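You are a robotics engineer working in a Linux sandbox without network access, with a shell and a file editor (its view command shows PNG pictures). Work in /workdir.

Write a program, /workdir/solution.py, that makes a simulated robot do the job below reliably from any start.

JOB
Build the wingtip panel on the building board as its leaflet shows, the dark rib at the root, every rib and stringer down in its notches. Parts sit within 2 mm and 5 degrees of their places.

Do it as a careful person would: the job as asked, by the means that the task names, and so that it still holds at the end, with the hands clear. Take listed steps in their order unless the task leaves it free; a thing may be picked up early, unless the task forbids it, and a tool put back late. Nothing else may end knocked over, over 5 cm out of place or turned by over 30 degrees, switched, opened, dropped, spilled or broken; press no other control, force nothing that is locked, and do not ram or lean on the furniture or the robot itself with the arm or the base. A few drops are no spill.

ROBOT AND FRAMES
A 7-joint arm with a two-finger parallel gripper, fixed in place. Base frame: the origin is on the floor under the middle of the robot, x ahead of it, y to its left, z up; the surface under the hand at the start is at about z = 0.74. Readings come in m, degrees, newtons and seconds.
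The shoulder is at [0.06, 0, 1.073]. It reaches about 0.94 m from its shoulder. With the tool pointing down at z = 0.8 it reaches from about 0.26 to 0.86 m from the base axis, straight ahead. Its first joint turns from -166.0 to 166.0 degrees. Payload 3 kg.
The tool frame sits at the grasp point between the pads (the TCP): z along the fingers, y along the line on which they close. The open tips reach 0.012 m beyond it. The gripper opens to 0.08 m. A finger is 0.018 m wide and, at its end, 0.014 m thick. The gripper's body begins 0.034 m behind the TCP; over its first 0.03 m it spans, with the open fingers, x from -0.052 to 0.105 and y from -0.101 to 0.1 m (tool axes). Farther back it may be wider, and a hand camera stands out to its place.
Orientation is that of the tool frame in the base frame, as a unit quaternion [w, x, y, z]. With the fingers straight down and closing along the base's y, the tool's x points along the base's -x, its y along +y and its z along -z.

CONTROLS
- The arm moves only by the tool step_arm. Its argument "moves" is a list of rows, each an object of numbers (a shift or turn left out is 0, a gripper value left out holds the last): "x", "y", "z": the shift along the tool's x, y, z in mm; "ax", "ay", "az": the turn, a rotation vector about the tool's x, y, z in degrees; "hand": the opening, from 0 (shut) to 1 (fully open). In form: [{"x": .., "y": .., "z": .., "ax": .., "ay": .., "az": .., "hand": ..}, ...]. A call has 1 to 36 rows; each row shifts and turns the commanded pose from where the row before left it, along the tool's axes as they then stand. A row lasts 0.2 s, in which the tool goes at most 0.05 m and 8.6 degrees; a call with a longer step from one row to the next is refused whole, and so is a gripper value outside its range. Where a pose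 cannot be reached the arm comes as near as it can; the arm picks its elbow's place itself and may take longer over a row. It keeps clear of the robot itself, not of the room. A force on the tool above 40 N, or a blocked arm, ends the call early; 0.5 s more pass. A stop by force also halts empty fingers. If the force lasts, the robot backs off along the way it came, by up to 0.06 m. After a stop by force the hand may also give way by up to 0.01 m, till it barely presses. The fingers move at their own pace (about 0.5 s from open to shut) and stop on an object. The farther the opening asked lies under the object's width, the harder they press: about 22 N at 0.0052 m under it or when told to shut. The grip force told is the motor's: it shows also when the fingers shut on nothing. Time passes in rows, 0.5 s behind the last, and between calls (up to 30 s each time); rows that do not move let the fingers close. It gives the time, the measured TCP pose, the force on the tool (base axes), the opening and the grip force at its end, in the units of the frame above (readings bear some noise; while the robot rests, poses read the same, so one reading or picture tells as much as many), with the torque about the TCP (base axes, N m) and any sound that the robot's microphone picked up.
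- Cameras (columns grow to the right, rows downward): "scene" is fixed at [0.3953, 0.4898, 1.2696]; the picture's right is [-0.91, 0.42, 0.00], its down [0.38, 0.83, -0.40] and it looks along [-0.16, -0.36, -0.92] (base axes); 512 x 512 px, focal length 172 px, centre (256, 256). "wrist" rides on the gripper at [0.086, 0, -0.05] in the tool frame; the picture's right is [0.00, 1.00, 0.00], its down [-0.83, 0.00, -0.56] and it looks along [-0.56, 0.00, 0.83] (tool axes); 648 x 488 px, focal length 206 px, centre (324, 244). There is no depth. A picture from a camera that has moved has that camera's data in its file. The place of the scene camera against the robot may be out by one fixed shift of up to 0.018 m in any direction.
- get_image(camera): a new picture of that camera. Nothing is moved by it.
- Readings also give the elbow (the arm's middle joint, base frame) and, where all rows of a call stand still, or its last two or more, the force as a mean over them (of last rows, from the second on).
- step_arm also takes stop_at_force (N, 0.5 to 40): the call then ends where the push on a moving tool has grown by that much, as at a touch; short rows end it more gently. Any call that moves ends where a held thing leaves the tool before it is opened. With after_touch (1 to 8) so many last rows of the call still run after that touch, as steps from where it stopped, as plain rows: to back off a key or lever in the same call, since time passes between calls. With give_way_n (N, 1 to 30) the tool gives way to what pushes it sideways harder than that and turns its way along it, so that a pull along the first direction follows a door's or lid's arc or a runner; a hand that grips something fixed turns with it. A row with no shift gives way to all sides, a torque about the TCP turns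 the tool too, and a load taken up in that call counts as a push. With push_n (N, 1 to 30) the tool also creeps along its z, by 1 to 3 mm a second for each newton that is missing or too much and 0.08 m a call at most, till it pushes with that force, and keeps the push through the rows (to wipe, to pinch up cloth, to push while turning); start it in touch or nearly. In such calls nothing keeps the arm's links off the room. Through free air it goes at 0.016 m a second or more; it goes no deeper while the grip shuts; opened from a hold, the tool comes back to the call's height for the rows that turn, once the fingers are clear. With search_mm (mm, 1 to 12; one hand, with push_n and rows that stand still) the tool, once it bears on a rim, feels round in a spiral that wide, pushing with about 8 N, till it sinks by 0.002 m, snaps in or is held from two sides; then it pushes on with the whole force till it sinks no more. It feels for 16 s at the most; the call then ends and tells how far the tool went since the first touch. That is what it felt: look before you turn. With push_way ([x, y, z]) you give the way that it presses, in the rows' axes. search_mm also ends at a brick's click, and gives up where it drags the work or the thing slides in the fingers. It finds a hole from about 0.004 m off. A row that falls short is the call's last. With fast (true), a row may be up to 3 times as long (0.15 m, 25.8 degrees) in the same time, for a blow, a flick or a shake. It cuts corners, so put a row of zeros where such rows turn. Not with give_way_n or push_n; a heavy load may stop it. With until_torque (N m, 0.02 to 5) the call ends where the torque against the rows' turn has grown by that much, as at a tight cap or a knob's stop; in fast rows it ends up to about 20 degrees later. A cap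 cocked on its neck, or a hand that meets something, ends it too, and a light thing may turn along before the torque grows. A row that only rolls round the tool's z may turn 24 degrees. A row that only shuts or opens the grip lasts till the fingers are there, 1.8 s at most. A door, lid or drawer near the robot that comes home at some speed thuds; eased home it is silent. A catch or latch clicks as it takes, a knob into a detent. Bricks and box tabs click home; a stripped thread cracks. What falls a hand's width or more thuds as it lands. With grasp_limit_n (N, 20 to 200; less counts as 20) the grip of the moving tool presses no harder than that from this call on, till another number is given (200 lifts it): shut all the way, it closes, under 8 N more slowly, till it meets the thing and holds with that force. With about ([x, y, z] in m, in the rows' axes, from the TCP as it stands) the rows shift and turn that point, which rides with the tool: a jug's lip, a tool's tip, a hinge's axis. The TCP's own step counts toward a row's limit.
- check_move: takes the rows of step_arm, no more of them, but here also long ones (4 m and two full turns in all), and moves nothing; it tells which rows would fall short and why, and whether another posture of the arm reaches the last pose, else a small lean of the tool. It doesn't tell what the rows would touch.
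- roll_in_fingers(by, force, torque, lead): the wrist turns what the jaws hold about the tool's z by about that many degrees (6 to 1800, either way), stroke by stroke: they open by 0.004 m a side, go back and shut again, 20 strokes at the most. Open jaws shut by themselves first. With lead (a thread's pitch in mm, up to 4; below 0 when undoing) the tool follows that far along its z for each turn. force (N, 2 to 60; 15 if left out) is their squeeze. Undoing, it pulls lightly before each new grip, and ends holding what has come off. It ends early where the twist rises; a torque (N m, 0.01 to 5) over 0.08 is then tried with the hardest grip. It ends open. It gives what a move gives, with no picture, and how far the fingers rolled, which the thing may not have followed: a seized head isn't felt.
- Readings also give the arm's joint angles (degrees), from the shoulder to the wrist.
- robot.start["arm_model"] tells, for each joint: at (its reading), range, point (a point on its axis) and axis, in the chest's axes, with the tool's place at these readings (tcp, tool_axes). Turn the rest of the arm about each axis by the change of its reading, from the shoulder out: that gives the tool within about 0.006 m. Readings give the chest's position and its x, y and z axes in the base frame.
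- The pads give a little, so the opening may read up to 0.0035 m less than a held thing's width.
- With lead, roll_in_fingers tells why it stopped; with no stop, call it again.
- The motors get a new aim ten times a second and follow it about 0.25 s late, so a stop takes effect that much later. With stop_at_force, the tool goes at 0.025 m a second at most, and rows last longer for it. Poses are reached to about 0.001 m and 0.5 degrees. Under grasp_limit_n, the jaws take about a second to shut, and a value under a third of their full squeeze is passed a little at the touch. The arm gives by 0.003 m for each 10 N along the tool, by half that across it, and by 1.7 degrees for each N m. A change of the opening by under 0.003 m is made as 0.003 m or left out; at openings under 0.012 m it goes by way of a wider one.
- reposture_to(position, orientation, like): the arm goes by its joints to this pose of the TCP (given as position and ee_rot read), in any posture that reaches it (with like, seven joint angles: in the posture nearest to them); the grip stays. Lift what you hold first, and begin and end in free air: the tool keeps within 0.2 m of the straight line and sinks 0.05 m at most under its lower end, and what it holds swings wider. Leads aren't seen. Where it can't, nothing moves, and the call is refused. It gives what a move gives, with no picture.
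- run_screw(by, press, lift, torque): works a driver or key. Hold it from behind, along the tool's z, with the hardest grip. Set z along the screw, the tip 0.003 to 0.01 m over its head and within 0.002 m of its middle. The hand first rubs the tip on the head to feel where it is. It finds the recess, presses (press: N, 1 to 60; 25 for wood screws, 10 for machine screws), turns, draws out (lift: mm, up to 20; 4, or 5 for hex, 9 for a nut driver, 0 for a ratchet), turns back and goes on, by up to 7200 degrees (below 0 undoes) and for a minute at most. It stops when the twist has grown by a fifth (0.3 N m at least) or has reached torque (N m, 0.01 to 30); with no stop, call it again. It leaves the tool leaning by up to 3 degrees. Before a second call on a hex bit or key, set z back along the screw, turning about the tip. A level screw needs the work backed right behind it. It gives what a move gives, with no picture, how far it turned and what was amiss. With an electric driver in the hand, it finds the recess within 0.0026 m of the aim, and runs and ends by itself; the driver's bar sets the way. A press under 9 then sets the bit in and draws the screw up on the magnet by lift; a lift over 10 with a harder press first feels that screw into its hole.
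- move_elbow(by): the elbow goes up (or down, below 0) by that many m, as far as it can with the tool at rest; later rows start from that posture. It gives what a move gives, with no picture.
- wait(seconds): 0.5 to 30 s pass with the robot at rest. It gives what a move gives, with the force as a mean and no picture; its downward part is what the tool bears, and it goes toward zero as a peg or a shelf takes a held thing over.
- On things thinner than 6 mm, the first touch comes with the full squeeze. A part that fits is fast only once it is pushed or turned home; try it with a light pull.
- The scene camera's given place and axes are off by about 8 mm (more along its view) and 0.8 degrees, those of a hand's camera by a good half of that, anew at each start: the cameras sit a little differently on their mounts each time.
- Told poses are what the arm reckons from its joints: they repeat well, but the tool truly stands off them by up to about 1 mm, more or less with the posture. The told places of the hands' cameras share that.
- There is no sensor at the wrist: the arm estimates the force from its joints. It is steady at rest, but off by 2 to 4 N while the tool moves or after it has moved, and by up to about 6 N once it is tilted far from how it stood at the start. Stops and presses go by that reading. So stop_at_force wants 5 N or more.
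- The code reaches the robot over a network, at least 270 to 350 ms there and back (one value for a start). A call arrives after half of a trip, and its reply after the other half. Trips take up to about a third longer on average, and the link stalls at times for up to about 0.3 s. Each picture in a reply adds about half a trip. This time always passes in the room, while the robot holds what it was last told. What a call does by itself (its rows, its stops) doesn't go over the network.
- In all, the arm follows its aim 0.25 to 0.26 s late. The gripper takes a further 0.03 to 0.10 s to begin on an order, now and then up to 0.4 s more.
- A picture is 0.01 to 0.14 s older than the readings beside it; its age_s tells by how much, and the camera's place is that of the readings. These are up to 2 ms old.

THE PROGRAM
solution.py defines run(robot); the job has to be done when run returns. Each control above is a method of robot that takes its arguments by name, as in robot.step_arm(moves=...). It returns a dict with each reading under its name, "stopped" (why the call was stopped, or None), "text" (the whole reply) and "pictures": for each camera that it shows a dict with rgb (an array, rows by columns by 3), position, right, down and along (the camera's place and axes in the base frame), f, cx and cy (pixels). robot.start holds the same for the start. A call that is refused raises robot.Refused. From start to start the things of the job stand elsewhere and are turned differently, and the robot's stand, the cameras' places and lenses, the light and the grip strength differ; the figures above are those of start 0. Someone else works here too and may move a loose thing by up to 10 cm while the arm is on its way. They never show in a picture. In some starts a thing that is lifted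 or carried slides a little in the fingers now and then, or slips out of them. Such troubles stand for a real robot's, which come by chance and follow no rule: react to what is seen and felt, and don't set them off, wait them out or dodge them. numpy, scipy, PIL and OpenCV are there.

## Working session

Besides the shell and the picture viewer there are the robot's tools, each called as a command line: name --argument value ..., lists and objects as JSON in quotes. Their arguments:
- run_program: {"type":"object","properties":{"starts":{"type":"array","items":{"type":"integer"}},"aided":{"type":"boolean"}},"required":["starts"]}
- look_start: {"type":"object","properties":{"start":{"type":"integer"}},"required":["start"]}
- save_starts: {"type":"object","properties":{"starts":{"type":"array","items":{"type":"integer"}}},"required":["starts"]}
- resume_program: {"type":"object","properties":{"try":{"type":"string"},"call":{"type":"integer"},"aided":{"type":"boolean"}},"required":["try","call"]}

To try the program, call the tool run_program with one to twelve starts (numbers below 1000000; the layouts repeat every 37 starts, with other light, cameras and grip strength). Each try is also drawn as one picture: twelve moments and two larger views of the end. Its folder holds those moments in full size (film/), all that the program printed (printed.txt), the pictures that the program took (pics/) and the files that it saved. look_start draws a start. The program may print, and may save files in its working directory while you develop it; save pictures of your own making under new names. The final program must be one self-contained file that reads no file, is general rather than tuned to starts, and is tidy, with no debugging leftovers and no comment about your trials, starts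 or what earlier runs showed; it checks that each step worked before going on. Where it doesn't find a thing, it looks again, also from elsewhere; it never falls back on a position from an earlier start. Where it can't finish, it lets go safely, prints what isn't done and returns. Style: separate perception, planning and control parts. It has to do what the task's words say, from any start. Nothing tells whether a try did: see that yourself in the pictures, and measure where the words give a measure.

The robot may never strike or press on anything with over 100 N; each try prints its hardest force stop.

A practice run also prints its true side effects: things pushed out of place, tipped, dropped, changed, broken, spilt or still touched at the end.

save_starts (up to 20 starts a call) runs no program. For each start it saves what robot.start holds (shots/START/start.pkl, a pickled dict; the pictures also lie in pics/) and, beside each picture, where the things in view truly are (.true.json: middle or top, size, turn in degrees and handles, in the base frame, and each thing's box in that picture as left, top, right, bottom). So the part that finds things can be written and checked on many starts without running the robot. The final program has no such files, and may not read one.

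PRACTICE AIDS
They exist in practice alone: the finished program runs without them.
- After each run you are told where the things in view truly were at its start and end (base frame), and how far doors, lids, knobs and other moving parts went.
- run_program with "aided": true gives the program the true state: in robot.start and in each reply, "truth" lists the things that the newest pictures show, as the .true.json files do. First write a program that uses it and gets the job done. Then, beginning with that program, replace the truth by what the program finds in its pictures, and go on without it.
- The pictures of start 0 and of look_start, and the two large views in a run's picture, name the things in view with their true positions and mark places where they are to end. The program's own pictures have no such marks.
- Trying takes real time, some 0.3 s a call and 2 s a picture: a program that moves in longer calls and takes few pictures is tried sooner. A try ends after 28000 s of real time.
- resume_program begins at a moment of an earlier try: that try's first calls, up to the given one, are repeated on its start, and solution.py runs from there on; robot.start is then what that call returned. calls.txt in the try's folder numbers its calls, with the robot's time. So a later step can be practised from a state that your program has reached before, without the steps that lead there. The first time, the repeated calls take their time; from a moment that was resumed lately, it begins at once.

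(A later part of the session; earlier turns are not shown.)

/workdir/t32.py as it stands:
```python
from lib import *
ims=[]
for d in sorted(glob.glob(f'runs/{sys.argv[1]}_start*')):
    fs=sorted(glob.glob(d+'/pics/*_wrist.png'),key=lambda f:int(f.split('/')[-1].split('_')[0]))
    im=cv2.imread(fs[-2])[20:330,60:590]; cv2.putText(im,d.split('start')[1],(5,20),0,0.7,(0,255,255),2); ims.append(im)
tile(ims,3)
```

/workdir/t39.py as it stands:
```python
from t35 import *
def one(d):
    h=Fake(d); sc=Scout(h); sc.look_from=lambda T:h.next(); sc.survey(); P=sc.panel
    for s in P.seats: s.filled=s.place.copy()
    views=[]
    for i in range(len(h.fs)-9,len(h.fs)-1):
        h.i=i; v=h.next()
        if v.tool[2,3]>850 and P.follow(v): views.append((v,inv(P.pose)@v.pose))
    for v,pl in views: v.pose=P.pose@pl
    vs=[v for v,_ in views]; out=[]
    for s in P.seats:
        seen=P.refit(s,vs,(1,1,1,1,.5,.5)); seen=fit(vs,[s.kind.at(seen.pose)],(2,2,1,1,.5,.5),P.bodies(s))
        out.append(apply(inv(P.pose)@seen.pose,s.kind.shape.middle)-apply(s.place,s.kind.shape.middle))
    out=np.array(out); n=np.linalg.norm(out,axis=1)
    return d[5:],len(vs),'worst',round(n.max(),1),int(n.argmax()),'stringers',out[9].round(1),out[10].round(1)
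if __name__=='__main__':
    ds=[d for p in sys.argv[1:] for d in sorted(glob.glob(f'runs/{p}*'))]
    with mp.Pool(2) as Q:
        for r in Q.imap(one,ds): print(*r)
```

View /workdir/v/b.png

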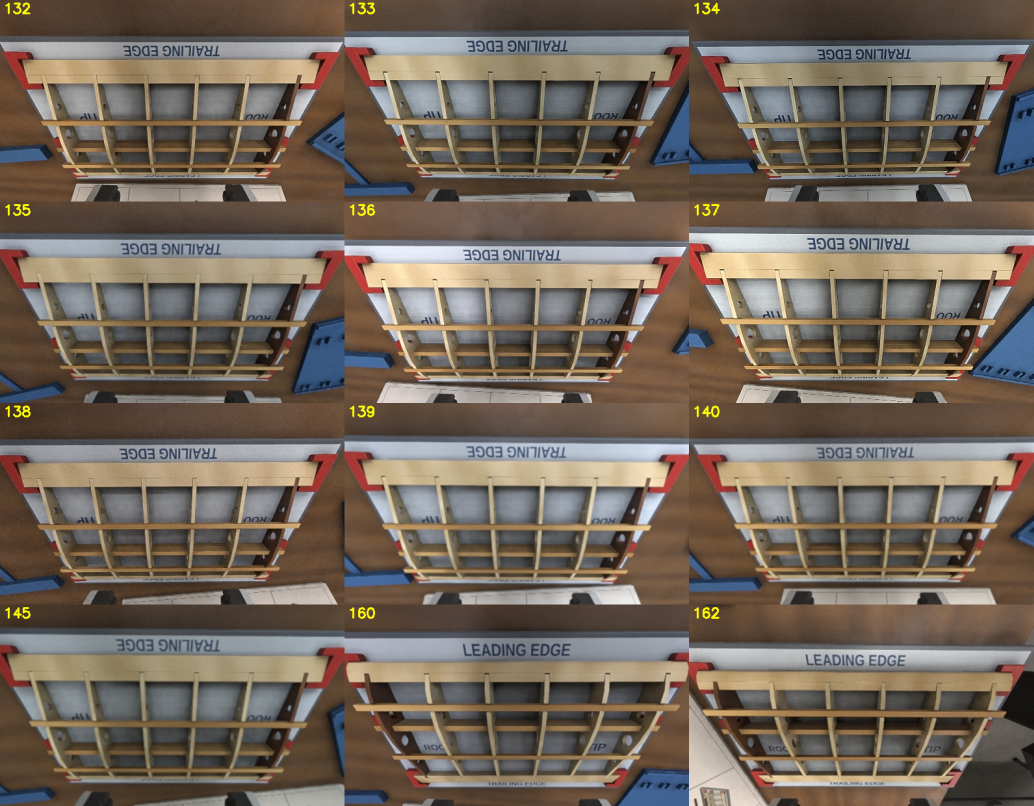

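run_program --starts '[141,142,143,144,146,147,148,149,151,152,153,154]'

```text
start 141: the program ran to its end; ended at 604 s after 343 calls; force stops 0; side effects: none; picture: runs/054_start141/film.png
truly, at the start (base frame, m): building board middle [0.469, -0.275, 0.752], turned -133.0 degrees; leading edge strip middle [0.252, -0.456, 0.763], turned -21.0 degrees; trailing edge strip middle [0.235, -0.498, 0.759], turned -21.0 degrees; slotted spar middle [0.196, -0.599, 0.765], turned -21.0 degrees; dark root rib middle [0.724, -0.056, 0.763], turned -108.0 degrees; wing rib middle [0.745, 0.009, 0.763], turned -108.0 degrees; wing rib middle [0.756, 0.041, 0.763], turned -108.0 degrees; wing rib middle [0.735, -0.024, 0.763], turned -108.0 degrees; wing rib middle [0.713, -0.088, 0.763], turned -108.0 degrees; wing rib middle [0.703, -0.121, 0.763], turned -108.0 degrees; square stringer middle [0.221, -0.535, 0.757], turned -21.0 degrees; square stringer middle [0.209, -0.566, 0.757], turned -21.0 degrees; rib holder middle [0.729, -0.04, 0.747], turned -108.0 degrees
truly, at the end (base frame, m): building board middle [0.469, -0.275, 0.752], turned -133.0 degrees; leading edge strip middle [0.523, -0.325, 0.765], turned -133.0 degrees; trailing edge strip middle [0.414, -0.225, 0.761], turned -133.0 degrees; slotted spar middle [0.483, -0.289, 0.767], turned 47.0 degrees; dark root rib middle [0.564, -0.173, 0.771], turned -133.0 degrees; wing rib middle [0.488, -0.255, 0.771], turned -133.0 degrees; wing rib middle [0.526, -0.214, 0.771], turned -133.0 degrees; wing rib middle [0.374, -0.378, 0.771], turned -133.0 degrees; wing rib middle [0.45, -0.296, 0.771], turned -133.0 degrees; wing rib middle [0.412, -0.337, 0.771], turned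 -133.0 degrees; square stringer middle [0.502, -0.305, 0.781], turned 47.0 degrees; square stringer middle [0.454, -0.261, 0.775], turned 47.0 degrees; strip rest middle [0.225, -0.526, 0.751], turned -21.0 degrees; leaflet middle [0.678, -0.474, 0.873], turned -132.0 degrees
the panel is built

start 142: the program ran to its end; ended at 536 s after 328 calls; force stops 0; side effects: none; picture: runs/054_start142/film.png
truly, at the start (base frame, m): building board middle [0.474, 0.429, 0.752], turned -47.0 degrees; leading edge strip middle [0.702, 0.315, 0.763], turned 50.0 degrees; trailing edge strip middle [0.736, 0.286, 0.759], turned 50.0 degrees; slotted spar middle [0.838, 0.154, 0.751], turned -146.0 degrees; dark root rib middle [0.203, 0.573, 0.763], turned -50.0 degrees; wing rib middle [0.159, 0.624, 0.763], turned -50.0 degrees; wing rib middle [0.137, 0.65, 0.763], turned -50.0 degrees; wing rib middle [0.181, 0.599, 0.763], turned -50.0 degrees; wing rib middle [0.225, 0.547, 0.763], turned -50.0 degrees; wing rib middle [0.247, 0.521, 0.763], turned -50.0 degrees; square stringer middle [0.767, 0.26, 0.757], turned 50.0 degrees; square stringer middle [0.792, 0.239, 0.757], turned 50.0 degrees; strip rest middle [0.759, 0.267, 0.751], turned 50.0 degrees
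truly, at the end (base frame, m): building board middle [0.474, 0.429, 0.752], turned -47.0 degrees; leading edge strip middle [0.528, 0.48, 0.765], turned -47.0 degrees; trailing edge strip middle [0.42, 0.378, 0.761], turned -47.0 degrees; slotted spar middle [0.489, 0.442, 0.767], turned -47.0 degrees; dark root rib middle [0.379, 0.531, 0.771], turned -47.0 degrees; wing rib middle [0.417, 0.49, 0.771], turned -47.0 degrees; wing rib middle [0.494, 0.409, 0.771], turned -47.0 degrees; wing rib middle [0.532, 0.368, 0.771], turned -47.0 degrees; wing rib middle [0.571, 0.327, 0.771], turned -47.0 degrees; wing rib middle [0.456, 0.449, 0.771], turned -47.0 degrees; square stringer middle [0.506, 0.46, 0.781], turned 133.0 degrees; square stringer middle [0.459, 0.415, 0.775], turned 133.0 degrees; strip rest middle [0.759, 0.267, 0.751], turned 50.0 degrees; leaflet middle [0.596, 0.633, 0.873], turned -44.0 degrees
the panel is built

start 143: the program ran to its end; ended at 531 s after 351 calls; force stops 0; side effects: none; picture: runs/054_start143/film.png
truly, at the start (base frame, m): building board middle [0.464, 0.508, 0.752], turned -50.0 degrees; leading edge strip middle [0.588, 0.287, 0.763], turned 44.0 degrees; trailing edge strip middle [0.62, 0.255, 0.759], turned 44.0 degrees; slotted spar middle [0.783, 0.207, 0.751], turned -118.0 degrees; dark root rib middle [0.153, 0.641, 0.763], turned -38.0 degrees; wing rib middle [0.099, 0.683, 0.763], turned -38.0 degrees; wing rib middle [0.072, 0.704, 0.763], turned -38.0 degrees; wing rib middle [0.126, 0.662, 0.763], turned -38.0 degrees; wing rib middle [0.179, 0.62, 0.763], turned -38.0 degrees; wing rib middle [0.206, 0.6, 0.763], turned -38.0 degrees; square stringer middle [0.648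, 0.226, 0.757], turned 44.0 degrees; square stringer middle [0.671, 0.203, 0.757], turned 44.0 degrees; rib holder middle [0.139, 0.652, 0.747], turned -38.0 degrees
truly, at the end (base frame, m): building board middle [0.464, 0.508, 0.752], turned -50.0 degrees; leading edge strip middle [0.521, 0.555, 0.765], turned -50.0 degrees; trailing edge strip middle [0.407, 0.46, 0.761], turned -50.0 degrees; slotted spar middle [0.479, 0.52, 0.767], turned -50.0 degrees; dark root rib middle [0.375, 0.617, 0.771], turned -50.0 degrees; wing rib middle [0.518, 0.443, 0.771], turned -50.0 degrees; wing rib middle [0.411, 0.573, 0.771], turned -50.0 degrees; wing rib middle [0.446, 0.53, 0.771], turned -50.0 degrees; wing rib middle [0.554, 0.4, 0.771], turned -50.0 degrees; wing rib middle [0.482, 0.487, 0.771], turned -50.0 degrees; square stringer middle [0.498, 0.536, 0.781], turned 129.0 degrees; square stringer middle [0.448, 0.495, 0.775], turned 129.0 degrees; strip rest middle [0.641, 0.234, 0.751], turned 44.0 degrees; leaflet middle [0.632, 0.674, 0.873], turned -45.0 degrees
the panel is built

start 144: the program ran to its end; ended at 524 s after 327 calls; force stops 0; side effects: none; picture: runs/054_start144/film.png
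truly, at the start (base frame, m): building board middle [0.488, 0.555, 0.752], turned -46.0 degrees; leading edge strip middle [0.771, 0.197, 0.749], turned 46.0 degrees; trailing edge strip middle [0.683, 0.329, 0.759], turned 45.0 degrees; slotted spar middle [0.76, 0.252, 0.765], turned 45.0 degrees; dark root rib middle [0.239, 0.738, 0.763], turned -49.0 degrees; wing rib middle [0.195, 0.789, 0.763], turned -49.0 degrees; wing rib middle [0.172, 0.815, 0.763], turned -49.0 degrees; wing rib middle [0.217, 0.763, 0.763], turned -49.0 degrees; wing rib middle [0.262, 0.712, 0.763], turned -49.0 degrees; wing rib middle [0.284, 0.686, 0.763], turned -49.0 degrees; square stringer middle [0.712, 0.301, 0.757], turned 45.0 degrees; square stringer middle [0.735, 0.277, 0.757], turned 45.0 degrees; strip rest middle [0.704, 0.308, 0.751], turned 45.0 degrees
truly, at the end (base frame, m): building board middle [0.488, 0.555, 0.752], turned -46.0 degrees; leading edge strip middle [0.541, 0.606, 0.765], turned -46.0 degrees; trailing edge strip middle [0.434, 0.503, 0.761], turned -46.0 degrees; slotted spar middle [0.502, 0.569, 0.767], turned 134.0 degrees; dark root rib middle [0.392, 0.657, 0.771], turned -46.0 degrees; wing rib middle [0.547, 0.495, 0.771], turned -46.0 degrees; wing rib middle [0.585, 0.455, 0.771], turned -46.0 degrees; wing rib middle [0.508, 0.535, 0.771], turned -46.0 degrees; wing rib middle [0.43, 0.616, 0.771], turned -46.0 degrees; wing rib middle [0.469, 0.576, 0.771], turned -46.0 degrees; square stringer middle [0.521, 0.586, 0.781], turned 134.0 degrees; square stringer middle [0.473, 0.541, 0.775], turned 134.0 degrees; leaflet middle [0.684, 0.682, 0.873], turned -47.0 degrees; strip rest middle [0.704, 0.308, 0.751], turned 45.0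 degrees
the panel is built

start 146: the program ran to its end; ended at 515 s after 328 calls; force stops 1, the hardest at 40 N; side effects: none; picture: runs/054_start146/film.png
truly, at the start (base frame, m): building board middle [0.309, 0.496, 0.752], turned -47.0 degrees; leading edge strip middle [0.51, 0.319, 0.763], turned 60.0 degrees; trailing edge strip middle [0.55, 0.297, 0.759], turned 60.0 degrees; slotted spar middle [0.643, 0.244, 0.765], turned 60.0 degrees; dark root rib middle [0.088, 0.721, 0.763], turned -51.0 degrees; wing rib middle [0.045, 0.773, 0.763], turned -51.0 degrees; wing rib middle [0.023, 0.799, 0.763], turned -51.0 degrees; wing rib middle [0.066, 0.747, 0.763], turned -51.0 degrees; wing rib middle [0.109, 0.694, 0.763], turned -51.0 degrees; wing rib middle [0.131, 0.668, 0.763], turned -51.0 degrees; square stringer middle [0.584, 0.277, 0.757], turned 60.0 degrees; square stringer middle [0.613, 0.261, 0.757], turned 60.0 degrees
truly, at the end (base frame, m): building board middle [0.309, 0.496, 0.752], turned -47.0 degrees; leading edge strip middle [0.363, 0.547, 0.765], turned -47.0 degrees; trailing edge strip middle [0.255, 0.445, 0.761], turned -47.0 degrees; slotted spar middle [0.324, 0.51, 0.767], turned 133.0 degrees; dark root rib middle [0.214, 0.599, 0.771], turned -47.0 degrees; wing rib middle [0.406, 0.395, 0.771], turned -47.0 degrees; wing rib middle [0.329, 0.476, 0.771], turned -47.0 degrees; wing rib middle [0.252, 0.558, 0.771], turned -47.0 degrees; wing rib middle [0.291, 0.517, 0.771], turned -47.0 degrees; wing rib middle [0.368, 0.435, 0.771], turned -47.0 degrees; square stringer middle [0.342, 0.527, 0.781], turned 133.0 degrees; square stringer middle [0.295, 0.482, 0.775], turned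 133.0 degrees; leaflet middle [0.468, 0.675, 0.873], turned -45.0 degrees; strip rest middle [0.576, 0.282, 0.751], turned 60.0 degrees
the panel is built

start 147: the program ran to its end; ended at 533 s after 348 calls; force stops 0; side effects: none; picture: runs/054_start147/film.png
truly, at the start (base frame, m): building board middle [0.37, 0.487, 0.752], turned -42.0 degrees; leading edge strip middle [0.62, 0.342, 0.763], turned 53.0 degrees; trailing edge strip middle [0.656, 0.315, 0.759], turned 53.0 degrees; slotted spar middle [0.742, 0.249, 0.765], turned 53.0 degrees; dark root rib middle [0.102, 0.697, 0.763], turned -60.0 degrees; wing rib middle [0.068, 0.756, 0.763], turned -60.0 degrees; wing rib middle [0.051, 0.785, 0.763], turned -60.0 degrees; wing rib middle [0.085, 0.726, 0.763], turned -60.0 degrees; wing rib middle [0.119, 0.667, 0.763], turned -60.0 degrees; wing rib middle [0.136, 0.638, 0.763], turned -60.0 degrees; square stringer middle [0.688, 0.29, 0.757], turned 53.0 degrees; square stringer middle [0.714, 0.27, 0.757], turned 53.0 degrees; rib holder middle [0.093, 0.711, 0.747], turned -60.0 degrees
truly, at the end (base frame, m): building board middle [0.37, 0.487, 0.752], turned -42.0 degrees; leading edge strip middle [0.419, 0.543, 0.765], turned -42.0 degrees; trailing edge strip middle [0.32, 0.432, 0.761], turned -42.0 degrees; slotted spar middle [0.383, 0.502, 0.767], turned 138.0 degrees; dark root rib middle [0.266, 0.582, 0.771], turned -42.0 degrees; wing rib middle [0.432, 0.432, 0.771], turned -42.0 degrees; wing rib middle [0.349, 0.507, 0.771], turned -42.0 degrees; wing rib middle [0.391, 0.469, 0.771], turned -42.0 degrees; wing rib middle [0.474, 0.395, 0.771], turned -42.0 degrees; wing rib middle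 [0.307, 0.544, 0.771], turned -42.0 degrees; square stringer middle [0.356, 0.473, 0.775], turned 138.0 degrees; square stringer middle [0.399, 0.521, 0.781], turned 138.0 degrees; strip rest middle [0.68, 0.296, 0.751], turned 53.0 degrees; leaflet middle [0.538, 0.698, 0.873], turned -45.0 degrees
the panel is built

start 148: the program ran to its end; ended at 499 s after 323 calls; force stops 0; side effects: none; picture: runs/054_start148/film.png
truly, at the start (base frame, m): building board middle [0.396, 0.425, 0.752], turned -51.0 degrees; leading edge strip middle [0.718, 0.159, 0.749], turned 43.0 degrees; trailing edge strip middle [0.601, 0.247, 0.759], turned 45.0 degrees; slotted spar middle [0.748, 0.124, 0.751], turned -130.0 degrees; dark root rib middle [0.174, 0.65, 0.763], turned -68.0 degrees; wing rib middle [0.149, 0.713, 0.763], turned -68.0 degrees; wing rib middle [0.136, 0.744, 0.763], turned -68.0 degrees; wing rib middle [0.162, 0.681, 0.763], turned -68.0 degrees; wing rib middle [0.187, 0.618, 0.763], turned -68.0 degrees; wing rib middle [0.2, 0.587, 0.763], turned -68.0 degrees; square stringer middle [0.629, 0.219, 0.757], turned 45.0 degrees; square stringer middle [0.653, 0.196, 0.757], turned 45.0 degrees; leaflet middle [0.577, 0.61, 0.873], turned -46.0 degrees; strip rest middle [0.622, 0.226, 0.751], turned 45.0 degrees; rib holder middle [0.168, 0.666, 0.747], turned -68.0 degrees
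truly, at the end (base frame, m): building board middle [0.396, 0.425, 0.752], turned -51.0 degrees; leading edge strip middle [0.453, 0.472, 0.765], turned -51.0 degrees; trailing edge strip middle [0.337, 0.379, 0.761], turned -51.0 degrees; slotted spar middle [0.411, 0.438, 0.767], turned -51.0 degrees; dark root rib middle [0.309, 0.536, 0.771], turned -51.0 degrees; wing rib middle [0.484, 0.317, 0.771], turned -51.0 degrees; wing rib middle [0.379, 0.448, 0.771], turned -51.0 degrees; wing rib middle [0.344, 0.492, 0.771], turned -51.0 degrees; wing rib middle [0.449, 0.361, 0.771], turned -51.0 degrees; wing rib middle [0.414, 0.404, 0.771], turned -51.0 degrees; square stringer middle [0.43, 0.454, 0.781], turned 129.0 degrees; square stringer middle [0.38, 0.414, 0.775], turned 129.0 degrees; strip rest middle [0.622, 0.226, 0.751], turned 45.0 degrees; leaflet middle [0.577, 0.61, 0.873], turned -46.0 degrees
the panel is built

start 149: the program ran to its end; ended at 540 s after 338 calls; force stops 0; side effects: none; picture: runs/054_start149/film.png
truly, at the start (base frame, m): building board middle [0.363, 0.396, 0.752], turned -39.0 degrees; leading edge strip middle [0.536, 0.181, 0.763], turned 56.0 degrees; trailing edge strip middle [0.573, 0.156, 0.759], turned 56.0 degrees; slotted spar middle [0.743, 0.109, 0.751], turned -138.0 degrees; dark root rib middle [0.124, 0.639, 0.763], turned -76.0 degrees; wing rib middle [0.108, 0.705, 0.763], turned -76.0 degrees; wing rib middle [0.1, 0.738, 0.763], turned -76.0 degrees; wing rib middle [0.116, 0.672, 0.763], turned -76.0 degrees; wing rib middle [0.132, 0.606, 0.763], turned -76.0 degrees; wing rib middle [0.14, 0.573, 0.763], turned -76.0 degrees; square stringer middle [0.607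, 0.134, 0.757], turned 56.0 degrees; square stringer middle [0.634, 0.116, 0.757], turned 56.0 degrees; rib holder middle [0.12, 0.655, 0.747], turned -76.0 degrees; leaflet middle [0.553, 0.594, 0.873], turned -45.0 degrees
truly, at the end (base frame, m): building board middle [0.363, 0.396, 0.752], turned -39.0 degrees; leading edge strip middle [0.409, 0.454, 0.765], turned -39.0 degrees; trailing edge strip middle [0.316, 0.339, 0.761], turned -39.0 degrees; slotted spar middle [0.375, 0.412, 0.767], turned -39.0 degrees; dark root rib middle [0.255, 0.486, 0.771], turned -39.0 degrees; wing rib middle [0.385, 0.38, 0.771], turned -39.0 degrees; wing rib middle [0.342, 0.416, 0.771], turned -39.0 degrees; wing rib middle [0.429, 0.345, 0.771], turned -39.0 degrees; wing rib middle [0.473, 0.31, 0.771], turned -39.0 degrees; wing rib middle [0.298, 0.451, 0.771], turned -39.0 degrees; square stringer middle [0.392, 0.432, 0.781], turned 141.0 degrees; square stringer middle [0.351, 0.382, 0.775], turned 141.0 degrees; strip rest middle [0.598, 0.14, 0.751], turned 56.0 degrees; leaflet middle [0.553, 0.594, 0.873], turned -45.0 degrees
the panel is built

start 151: the program ran to its end; ended at 529 s after 330 calls; force stops 0; side effects: none; picture: runs/054_start151/film.png
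truly, at the start (base frame, m): building board middle [0.433, 0.484, 0.752], turned -44.0 degrees; leading edge strip middle [0.612, 0.272, 0.763], turned 67.0 degrees; trailing edge strip middle [0.654, 0.254, 0.759], turned 67.0 degrees; slotted spar middle [0.753, 0.213, 0.765], turned 67.0 degrees; dark root rib middle [0.256, 0.743, 0.763], turned -35.0 degrees; wing rib middle [0.2, 0.781, 0.763], turned -35.0 degrees; wing rib middle [0.172, 0.801, 0.763], turned -35.0 degrees; wing rib middle [0.228, 0.762, 0.763], turned -35.0 degrees; wing rib middle [0.284, 0.724, 0.763], turned -35.0 degrees; wing rib middle [0.312, 0.704, 0.763], turned -35.0 degrees; square stringer middle [0.691, 0.239, 0.757], turned 67.0 degrees; square stringer middle [0.721, 0.226, 0.757], turned 67.0 degrees; rib holder middle [0.242, 0.753, 0.747], turned -35.0 degrees
truly, at the end (base frame, m): building board middle [0.433, 0.484, 0.752], turned -44.0 degrees; leading edge strip middle [0.485, 0.537, 0.765], turned -44.0 degrees; trailing edge strip middle [0.381, 0.43, 0.761], turned -44.0 degrees; slotted spar middle [0.447, 0.498, 0.767], turned 136.0 degrees; dark root rib middle [0.333, 0.582, 0.771], turned -44.0 degrees; wing rib middle [0.454, 0.465, 0.771], turned -44.0 degrees; wing rib middle [0.414, 0.504, 0.771], turned -44.0 degrees; wing rib middle [0.495, 0.426, 0.771], turned -44.0 degrees; wing rib middle [0.374, 0.543, 0.771], turned -44.0 degrees; wing rib middle [0.535, 0.387, 0.771], turned -44.0 degrees; square stringer middle [0.42, 0.469, 0.775], turned 136.0 degrees; square stringer middle [0.465, 0.516, 0.781], turned 136.0 degrees; strip rest middle [0.681, 0.243, 0.751], turned 67.0 degrees; leaflet middle [0.583, 0.725, 0.873], turned -46.0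 degrees
the panel is built

start 152: the program ran to its end; ended at 565 s after 352 calls; force stops 0; side effects: none; picture: runs/054_start152/film.png
truly, at the start (base frame, m): building board middle [0.437, 0.407, 0.752], turned 139.0 degrees; leading edge strip middle [0.616, 0.235, 0.763], turned 55.0 degrees; trailing edge strip middle [0.653, 0.21, 0.759], turned 55.0 degrees; slotted spar middle [0.777, 0.106, 0.751], turned -137.0 degrees; dark root rib middle [0.182, 0.635, 0.763], turned -70.0 degrees; wing rib middle [0.159, 0.699, 0.763], turned -70.0 degrees; wing rib middle [0.148, 0.731, 0.763], turned -70.0 degrees; wing rib middle [0.17, 0.667, 0.763], turned -70.0 degrees; wing rib middle [0.193, 0.603, 0.763], turned -70.0 degrees; wing rib middle [0.204, 0.571, 0.763], turned -70.0 degrees; square stringer middle [0.686, 0.187, 0.757], turned 55.0 degrees; square stringer middle [0.713, 0.168, 0.757], turned 55.0 degrees; rib holder middle [0.176, 0.651, 0.747], turned -70.0 degrees
truly, at the end (base frame, m): building board middle [0.437, 0.407, 0.752], turned 139.0 degrees; leading edge strip middle [0.389, 0.351, 0.765], turned 139.0 degrees; trailing edge strip middle [0.486, 0.464, 0.761], turned 139.0 degrees; slotted spar middle [0.424, 0.392, 0.767], turned -41.0 degrees; dark root rib middle [0.543, 0.316, 0.771], turned 139.0 degrees; wing rib middle [0.458, 0.389, 0.771], turned 139.0 degrees; wing rib middle [0.501, 0.352, 0.771], turned 139.0 degrees; wing rib middle [0.373, 0.462, 0.771], turned 139.0 degrees; wing rib middle [0.331, 0.498, 0.771], turned 139.0 degrees; wing rib middle [0.416, 0.425, 0.771], turned 139.0 degrees; square stringer middle [0.408, 0.374, 0.781], turned 139.0 degrees; square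 stringer middle [0.45, 0.423, 0.775], turned 139.0 degrees; rib holder middle [0.176, 0.651, 0.747], turned -70.0 degrees; leaflet middle [0.573, 0.662, 0.873], turned -45.0 degrees
the panel is built

start 153: the program ran to its end; ended at 544 s after 338 calls; force stops 0; side effects: none; picture: runs/054_start153/film.png
truly, at the start (base frame, m): building board middle [0.405, 0.504, 0.752], turned -41.0 degrees; leading edge strip middle [0.546, 0.292, 0.763], turned 42.0 degrees; trailing edge strip middle [0.576, 0.259, 0.759], turned 42.0 degrees; slotted spar middle [0.649, 0.179, 0.765], turned 42.0 degrees; dark root rib middle [0.131, 0.693, 0.763], turned -60.0 degrees; wing rib middle [0.097, 0.751, 0.763], turned -60.0 degrees; wing rib middle [0.08, 0.781, 0.763], turned -60.0 degrees; wing rib middle [0.114, 0.722, 0.763], turned -60.0 degrees; wing rib middle [0.148, 0.663, 0.763], turned -60.0 degrees; wing rib middle [0.165, 0.634, 0.763], turned -60.0 degrees; square stringer middle [0.603, 0.229, 0.757], turned 42.0 degrees; square stringer middle [0.626, 0.205, 0.757], turned 42.0 degrees; strip rest middle [0.597, 0.237, 0.751], turned 42.0 degrees
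truly, at the end (base frame, m): building board middle [0.405, 0.504, 0.752], turned -41.0 degrees; leading edge strip middle [0.454, 0.56, 0.765], turned -41.0 degrees; trailing edge strip middle [0.357, 0.448, 0.761], turned -41.0 degrees; slotted spar middle [0.419, 0.519, 0.767], turned 139.0 degrees; dark root rib middle [0.301, 0.597, 0.771], turned -41.0 degrees; wing rib middle [0.47, 0.45, 0.771], turned -41.0 degrees; wing rib middle [0.427, 0.487, 0.771], turned -41.0 degrees; wing rib middle [0.512, 0.413, 0.771], turned -41.0 degrees; wing rib middle [0.385, 0.523, 0.771], turned -41.0 degrees; wing rib middle [0.343, 0.56, 0.771], turned -41.0 degrees; square stringer middle [0.392, 0.49, 0.775], turned 139.0 degrees; square stringer middle [0.435, 0.538, 0.781], turned 139.0 degrees; leaflet middle [0.561, 0.674, 0.873], turned -45.0 degrees; strip rest middle [0.597, 0.237, 0.751], turned 42.0 degrees; rib holder middle [0.122, 0.707, 0.747], turned -60.0 degrees
the panel is built

start 154: the program ran to its end; ended at 518 s after 315 calls; force stops 0; side effects: none; picture: runs/054_start154/film.png
truly, at the start (base frame, m): building board middle [0.386, 0.509, 0.752], turned -49.0 degrees; leading edge strip middle [0.549, 0.291, 0.763], turned 36.0 degrees; trailing edge strip middle [0.575, 0.254, 0.759], turned 36.0 degrees; slotted spar middle [0.639, 0.167, 0.765], turned 36.0 degrees; dark root rib middle [0.106, 0.709, 0.763], turned -37.0 degrees; wing rib middle [0.052, 0.75, 0.763], turned -37.0 degrees; wing rib middle [0.024, 0.77, 0.763], turned -37.0 degrees; wing rib middle [0.079, 0.729, 0.763], turned -37.0 degrees; wing rib middle [0.133, 0.689, 0.763], turned -37.0 degrees; wing rib middle [0.16, 0.668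, 0.763], turned -37.0 degrees; square stringer middle [0.599, 0.222, 0.757], turned 36.0 degrees; square stringer middle [0.618, 0.195, 0.757], turned 36.0 degrees; strip rest middle [0.593, 0.23, 0.751], turned 36.0 degrees; leaflet middle [0.538, 0.697, 0.873], turned -44.0 degrees
truly, at the end (base frame, m): building board middle [0.386, 0.509, 0.752], turned -49.0 degrees; leading edge strip middle [0.442, 0.558, 0.765], turned -49.0 degrees; trailing edge strip middle [0.33, 0.461, 0.761], turned -49.0 degrees; slotted spar middle [0.401, 0.522, 0.767], turned 131.0 degrees; dark root rib middle [0.296, 0.616, 0.771], turned -49.0 degrees; wing rib middle [0.405, 0.488, 0.771], turned -49.0 degrees; wing rib middle [0.332, 0.574, 0.771], turned -49.0 degrees; wing rib middle [0.369, 0.531, 0.771], turned -49.0 degrees; wing rib middle [0.441, 0.446, 0.771], turned -49.0 degrees; wing rib middle [0.478, 0.403, 0.771], turned -49.0 degrees; square stringer middle [0.371, 0.496, 0.775], turned 131.0 degrees; square stringer middle [0.42, 0.539, 0.781], turned 130.0 degrees; strip rest middle [0.593, 0.23, 0.751], turned 36.0 degrees; leaflet middle [0.538, 0.697, 0.873], turned -44.0 degrees
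the panel is built
```

```bash
cd /workdir && cmp solution.py v/final_d.py && echo same && wc -l solution.py && ls; (cd dev 2>/dev/null && ls | head -80)
```

```text
same
2122 solution.py
__pycache__
an.py
ba1.py
ba2.py
build.py
chk.py
dev
ed.py
joints.txt
lay.py
lib.py
log.txt
meas.py
meas2.py
mont.py
mot.py
p1.py
p2.py
p3.py
pics
rec.sh
rg.sh
runs
shots
shp.py
sl.sh
slides.py
sm.py
solution.py
start0
sv.py
t1.py
t10.py
t11.py
t12.py
t13.py
t14.py
t15.py
t16.py
t17.py
t18.py
t19.py
t2.py
t20.py
t21.py
t22.py
t23.py
t24.py
t25.py
t26.py
t27.py
t28.py
t29.py
t3.py
t30.py
t31.py
t32.py
t33.py
t34.py
t35.py
t36.py
t37.py
t38.py
t39.py
t4.py
t40.py
t41.py
t42.py
t5.py
t6.py
t7.py
t8.py
t9.py
tp.py
v
views.pkl
a_geometry.py
b_models.py
base.py
c_fit.py
d_find.py
dbg.py
e1.py
e10.py
e11.py
e12.py
e13.py
e2.py
e3.py
e4.py
e5.py
e6.py
e7.py
e8.py
e8a.py
e9.py
e9a.py
e_plan.py
f_control.py
g_job.py
x.py
```

```bash
cd /workdir && find . -name "t39.py" -o -name "t32.py" | head
```

```text
./t39.py
./t32.py
```

```bash
cd /workdir && cat t39.py | head -80; echo ------; cat t32.py; ls runs | tail -5; ls runs/054* | head -20
```

```text
from t35 import *
def one(d):
    h=Fake(d); sc=Scout(h); sc.look_from=lambda T:h.next(); sc.survey(); P=sc.panel
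    for s in P.seats: s.filled=s.place.copy()
    views=[]
    for i in range(len(h.fs)-9,len(h.fs)-1):
        h.i=i; v=h.next()
        if v.tool[2,3]>850 and P.follow(v): views.append((v,inv(P.pose)@v.pose))
    for v,pl in views: v.pose=P.pose@pl
    vs=[v for v,_ in views]; out=[]
    for s in P.seats:
        seen=P.refit(s,vs,(1,1,1,1,.5,.5)); seen=fit(vs,[s.kind.at(seen.pose)],(2,2,1,1,.5,.5),P.bodies(s))
        out.append(apply(inv(P.pose)@seen.pose,s.kind.shape.middle)-apply(s.place,s.kind.shape.middle))
    out=np.array(out); n=np.linalg.norm(out,axis=1)
    return d[5:],len(vs),'worst',round(n.max(),1),int(n.argmax()),'stringers',out[9].round(1),out[10].round(1)
if __name__=='__main__':
    ds=[d for p in sys.argv[1:] for d in sorted(glob.glob(f'runs/{p}*'))]
    with mp.Pool(2) as Q:
        for r in Q.imap(one,ds): print(*r)
------
from lib import *
ims=[]
for d in sorted(glob.glob(f'runs/{sys.argv[1]}_start*')):
    fs=sorted(glob.glob(d+'/pics/*_wrist.png'),key=lambda f:int(f.split('/')[-1].split('_')[0]))
    im=cv2.imread(fs[-2])[20:330,60:590]; cv2.putText(im,d.split('start')[1],(5,20),0,0.7,(0,255,255),2); ims.append(im)
tile(ims,3)
054_start149
054_start151
054_start152
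054_start153
054_start154
runs/054_start141:
calls.txt
film
film.png
pics
printed.txt
solution.py

runs/054_start142:
calls.txt
film
film.png
pics
printed.txt
solution.py

runs/054_start143:
calls.txt
film
film.png
```

```bash
cd /workdir && (time OMP_NUM_THREADS=1 timeout 560 python3 t39.py 054) 2>&1 | tail -60
```

```text
054_start141 5 worst 0.5 0 stringers [-0.1 -0.1 -0.1] [-0.4  0.   0.1]
054_start142 5 worst 0.5 8 stringers [ 0.2 -0.  -0.1] [-0.2 -0.1  0. ]
054_start143 5 worst 0.4 1 stringers [-0.   0.1 -0.1] [-0.1  0.   0. ]
054_start144 5 worst 0.4 10 stringers [ 0.1  0.2 -0.1] [ 0.1  0.4 -0.1]
054_start146 5 worst 0.6 9 stringers [ 0.6  0.2 -0.1] [-0.1  0.3  0.1]
054_start147 5 worst 0.4 10 stringers [-0.3  0.1 -0.1] [-0.4  0.1  0.1]
054_start148 5 worst 0.7 10 stringers [-0.5  0.4  0.1] [-0.6  0.1  0.1]
054_start149 5 worst 0.6 9 stringers [-0.1  0.6  0.1] [-0.   0.4  0. ]
054_start151 5 worst 0.7 10 stringers [ 0.1  0.4 -0. ] [-0.5  0.5  0. ]
054_start152 5 worst 0.9 10 stringers [ 0.5 -0.3  0.1] [ 0.9 -0.3 -0.1]
054_start153 7 worst 1.0 9 stringers [-0.9  0.3 -0.2] [-0.2  0.2  0.1]
054_start154 5 worst 0.8 10 stringers [-0.3  0.  -0. ] [-0.8  0.2 -0. ]

real	1m2.086s
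user	1m59.311s
sys	0m2.281s
```

```bash
cd /workdir && python3 t32.py 054 && for d in runs/054_*; do cmp $d/solution.py solution.py && echo "$d same: $(tail -n 3 $d/printed.txt | tr '\n' '|')"; done; for d in runs/053_*; do cmp $d/solution.py solution.py && echo "$d same: $(tail -n 3 $d/printed.txt | tr '\n' '|')"; done
```

```text
runs/054_start141 same: the panel is built|
runs/054_start142 same: the panel is built|
runs/054_start143 same: the panel is built|
runs/054_start144 same: the panel is built|
runs/054_start146 same: the panel is built|
runs/054_start147 same: the panel is built|
runs/054_start148 same: the panel is built|
runs/054_start149 same: the panel is built|
runs/054_start151 same: the panel is built|
runs/054_start152 same: the panel is built|
runs/054_start153 same: the panel is built|
runs/054_start154 same: the panel is built|
runs/053_start132 same: the panel is built|
runs/053_start133 same: the panel is built|
runs/053_start134 same: the panel is built|
runs/053_start135 same: the panel is built|
runs/053_start136 same: the panel is built|
runs/053_start137 same: the panel is built|
runs/053_start138 same: the panel is built|
runs/053_start139 same: the rib has slipped out of the fingers|the panel is built|
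runs/053_start140 same: the panel is built|
runs/053_start145 same: the panel is built|
runs/053_start160 same: the panel is built|
runs/053_start162 same: the panel is built|
```

View /workdir/v/a.png

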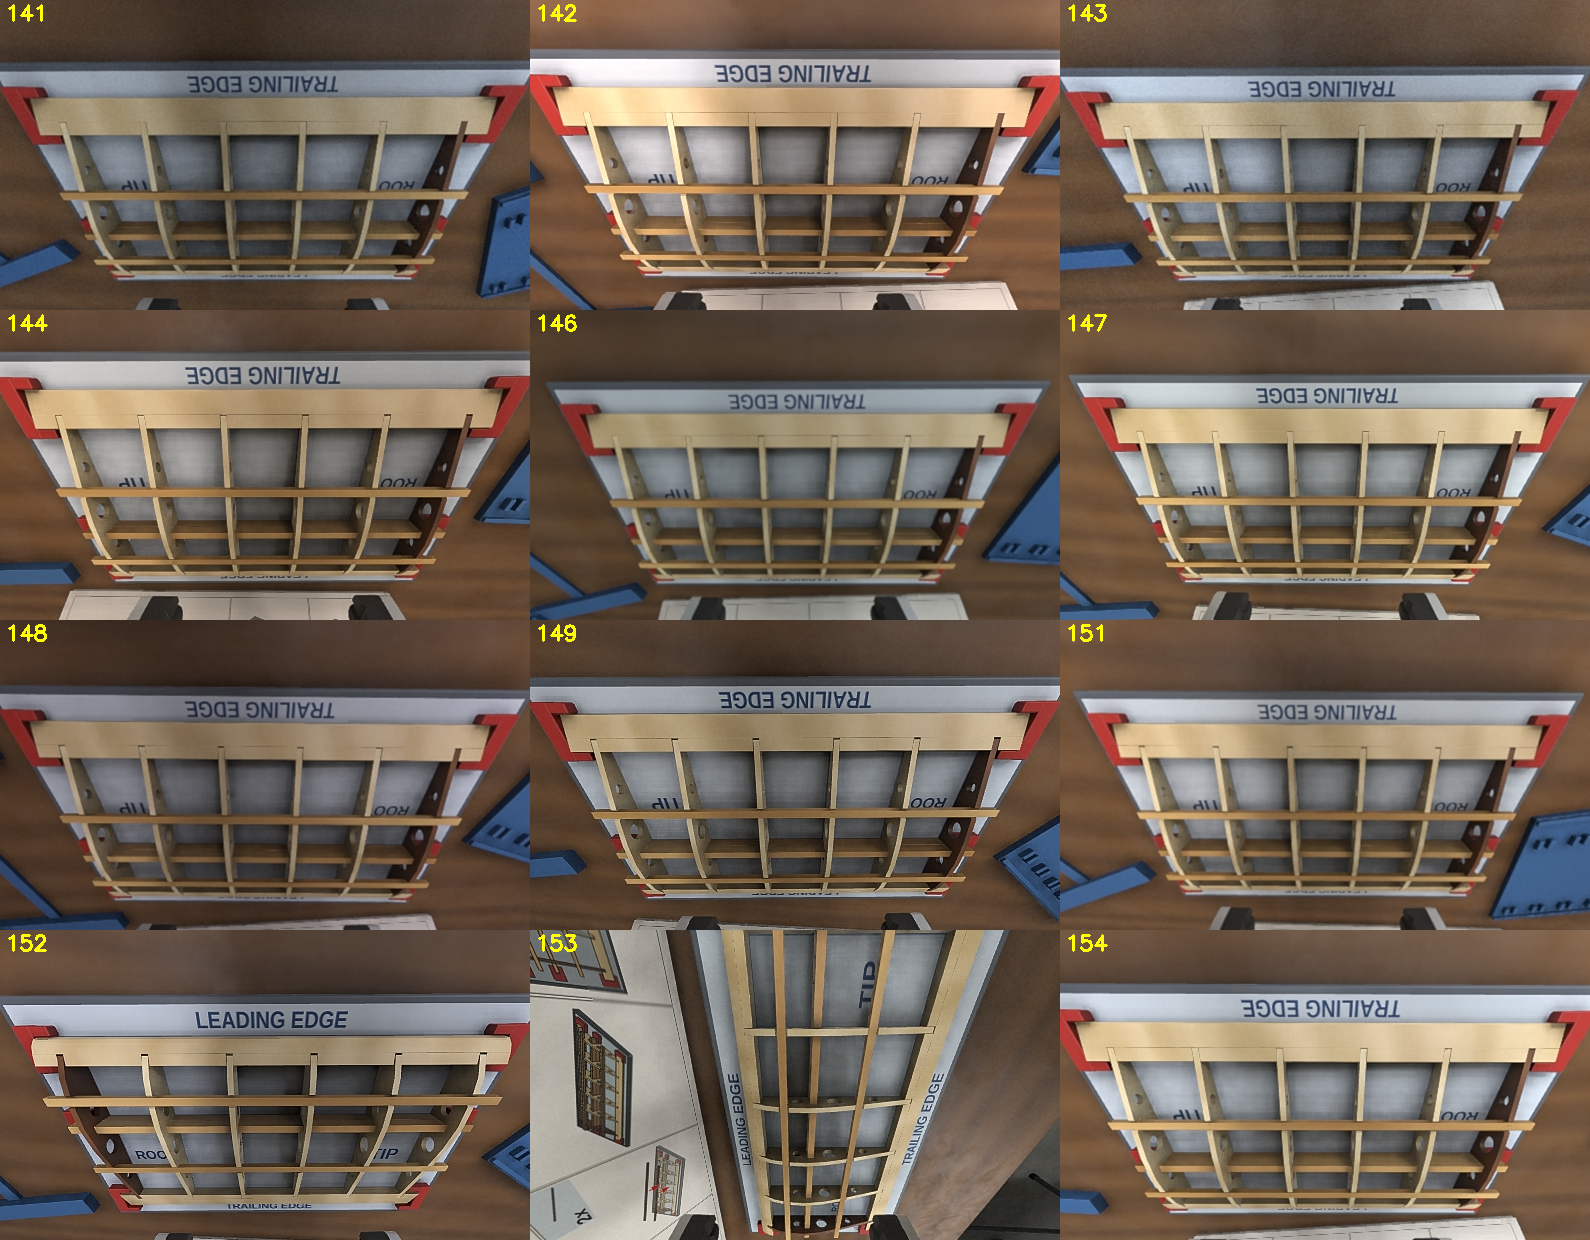

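```bash
cd /workdir && head -5 runs/054_start146/calls.txt; grep -n -i -E "stop|force|block" runs/054_start146/calls.txt | head -40; wc -l runs/054_start146/calls.txt; cat runs/054_start146/printed.txt
```

```text
1 0.2 s get_image
2 5.8 s step_arm
3 6.1 s get_image
4 10.9 s step_arm
5 11.2 s get_image
328 runs/054_start146/calls.txt
the panel is built
```

```bash
cd /workdir && grep -n -E "open\(|np\.load|pickle|imread|imwrite|truth|TODO|debug|start ?[0-9]" solution.py | head; python3 -c "import ast;ast.parse(open('solution.py').read());print('parses')"; grep -n "^import\|^from" solution.py
```

```text
parses
7:import itertools
8:from collections import Counter
9:from contextlib import suppress
10:from copy import copy
11:from dataclasses import dataclass, replace
12:from functools import cached_property
14:import cv2
15:import numpy as np
16:from scipy.optimize import least_squares
17:from scipy.spatial import cKDTree
18:from scipy.spatial.transform import Rotation
```

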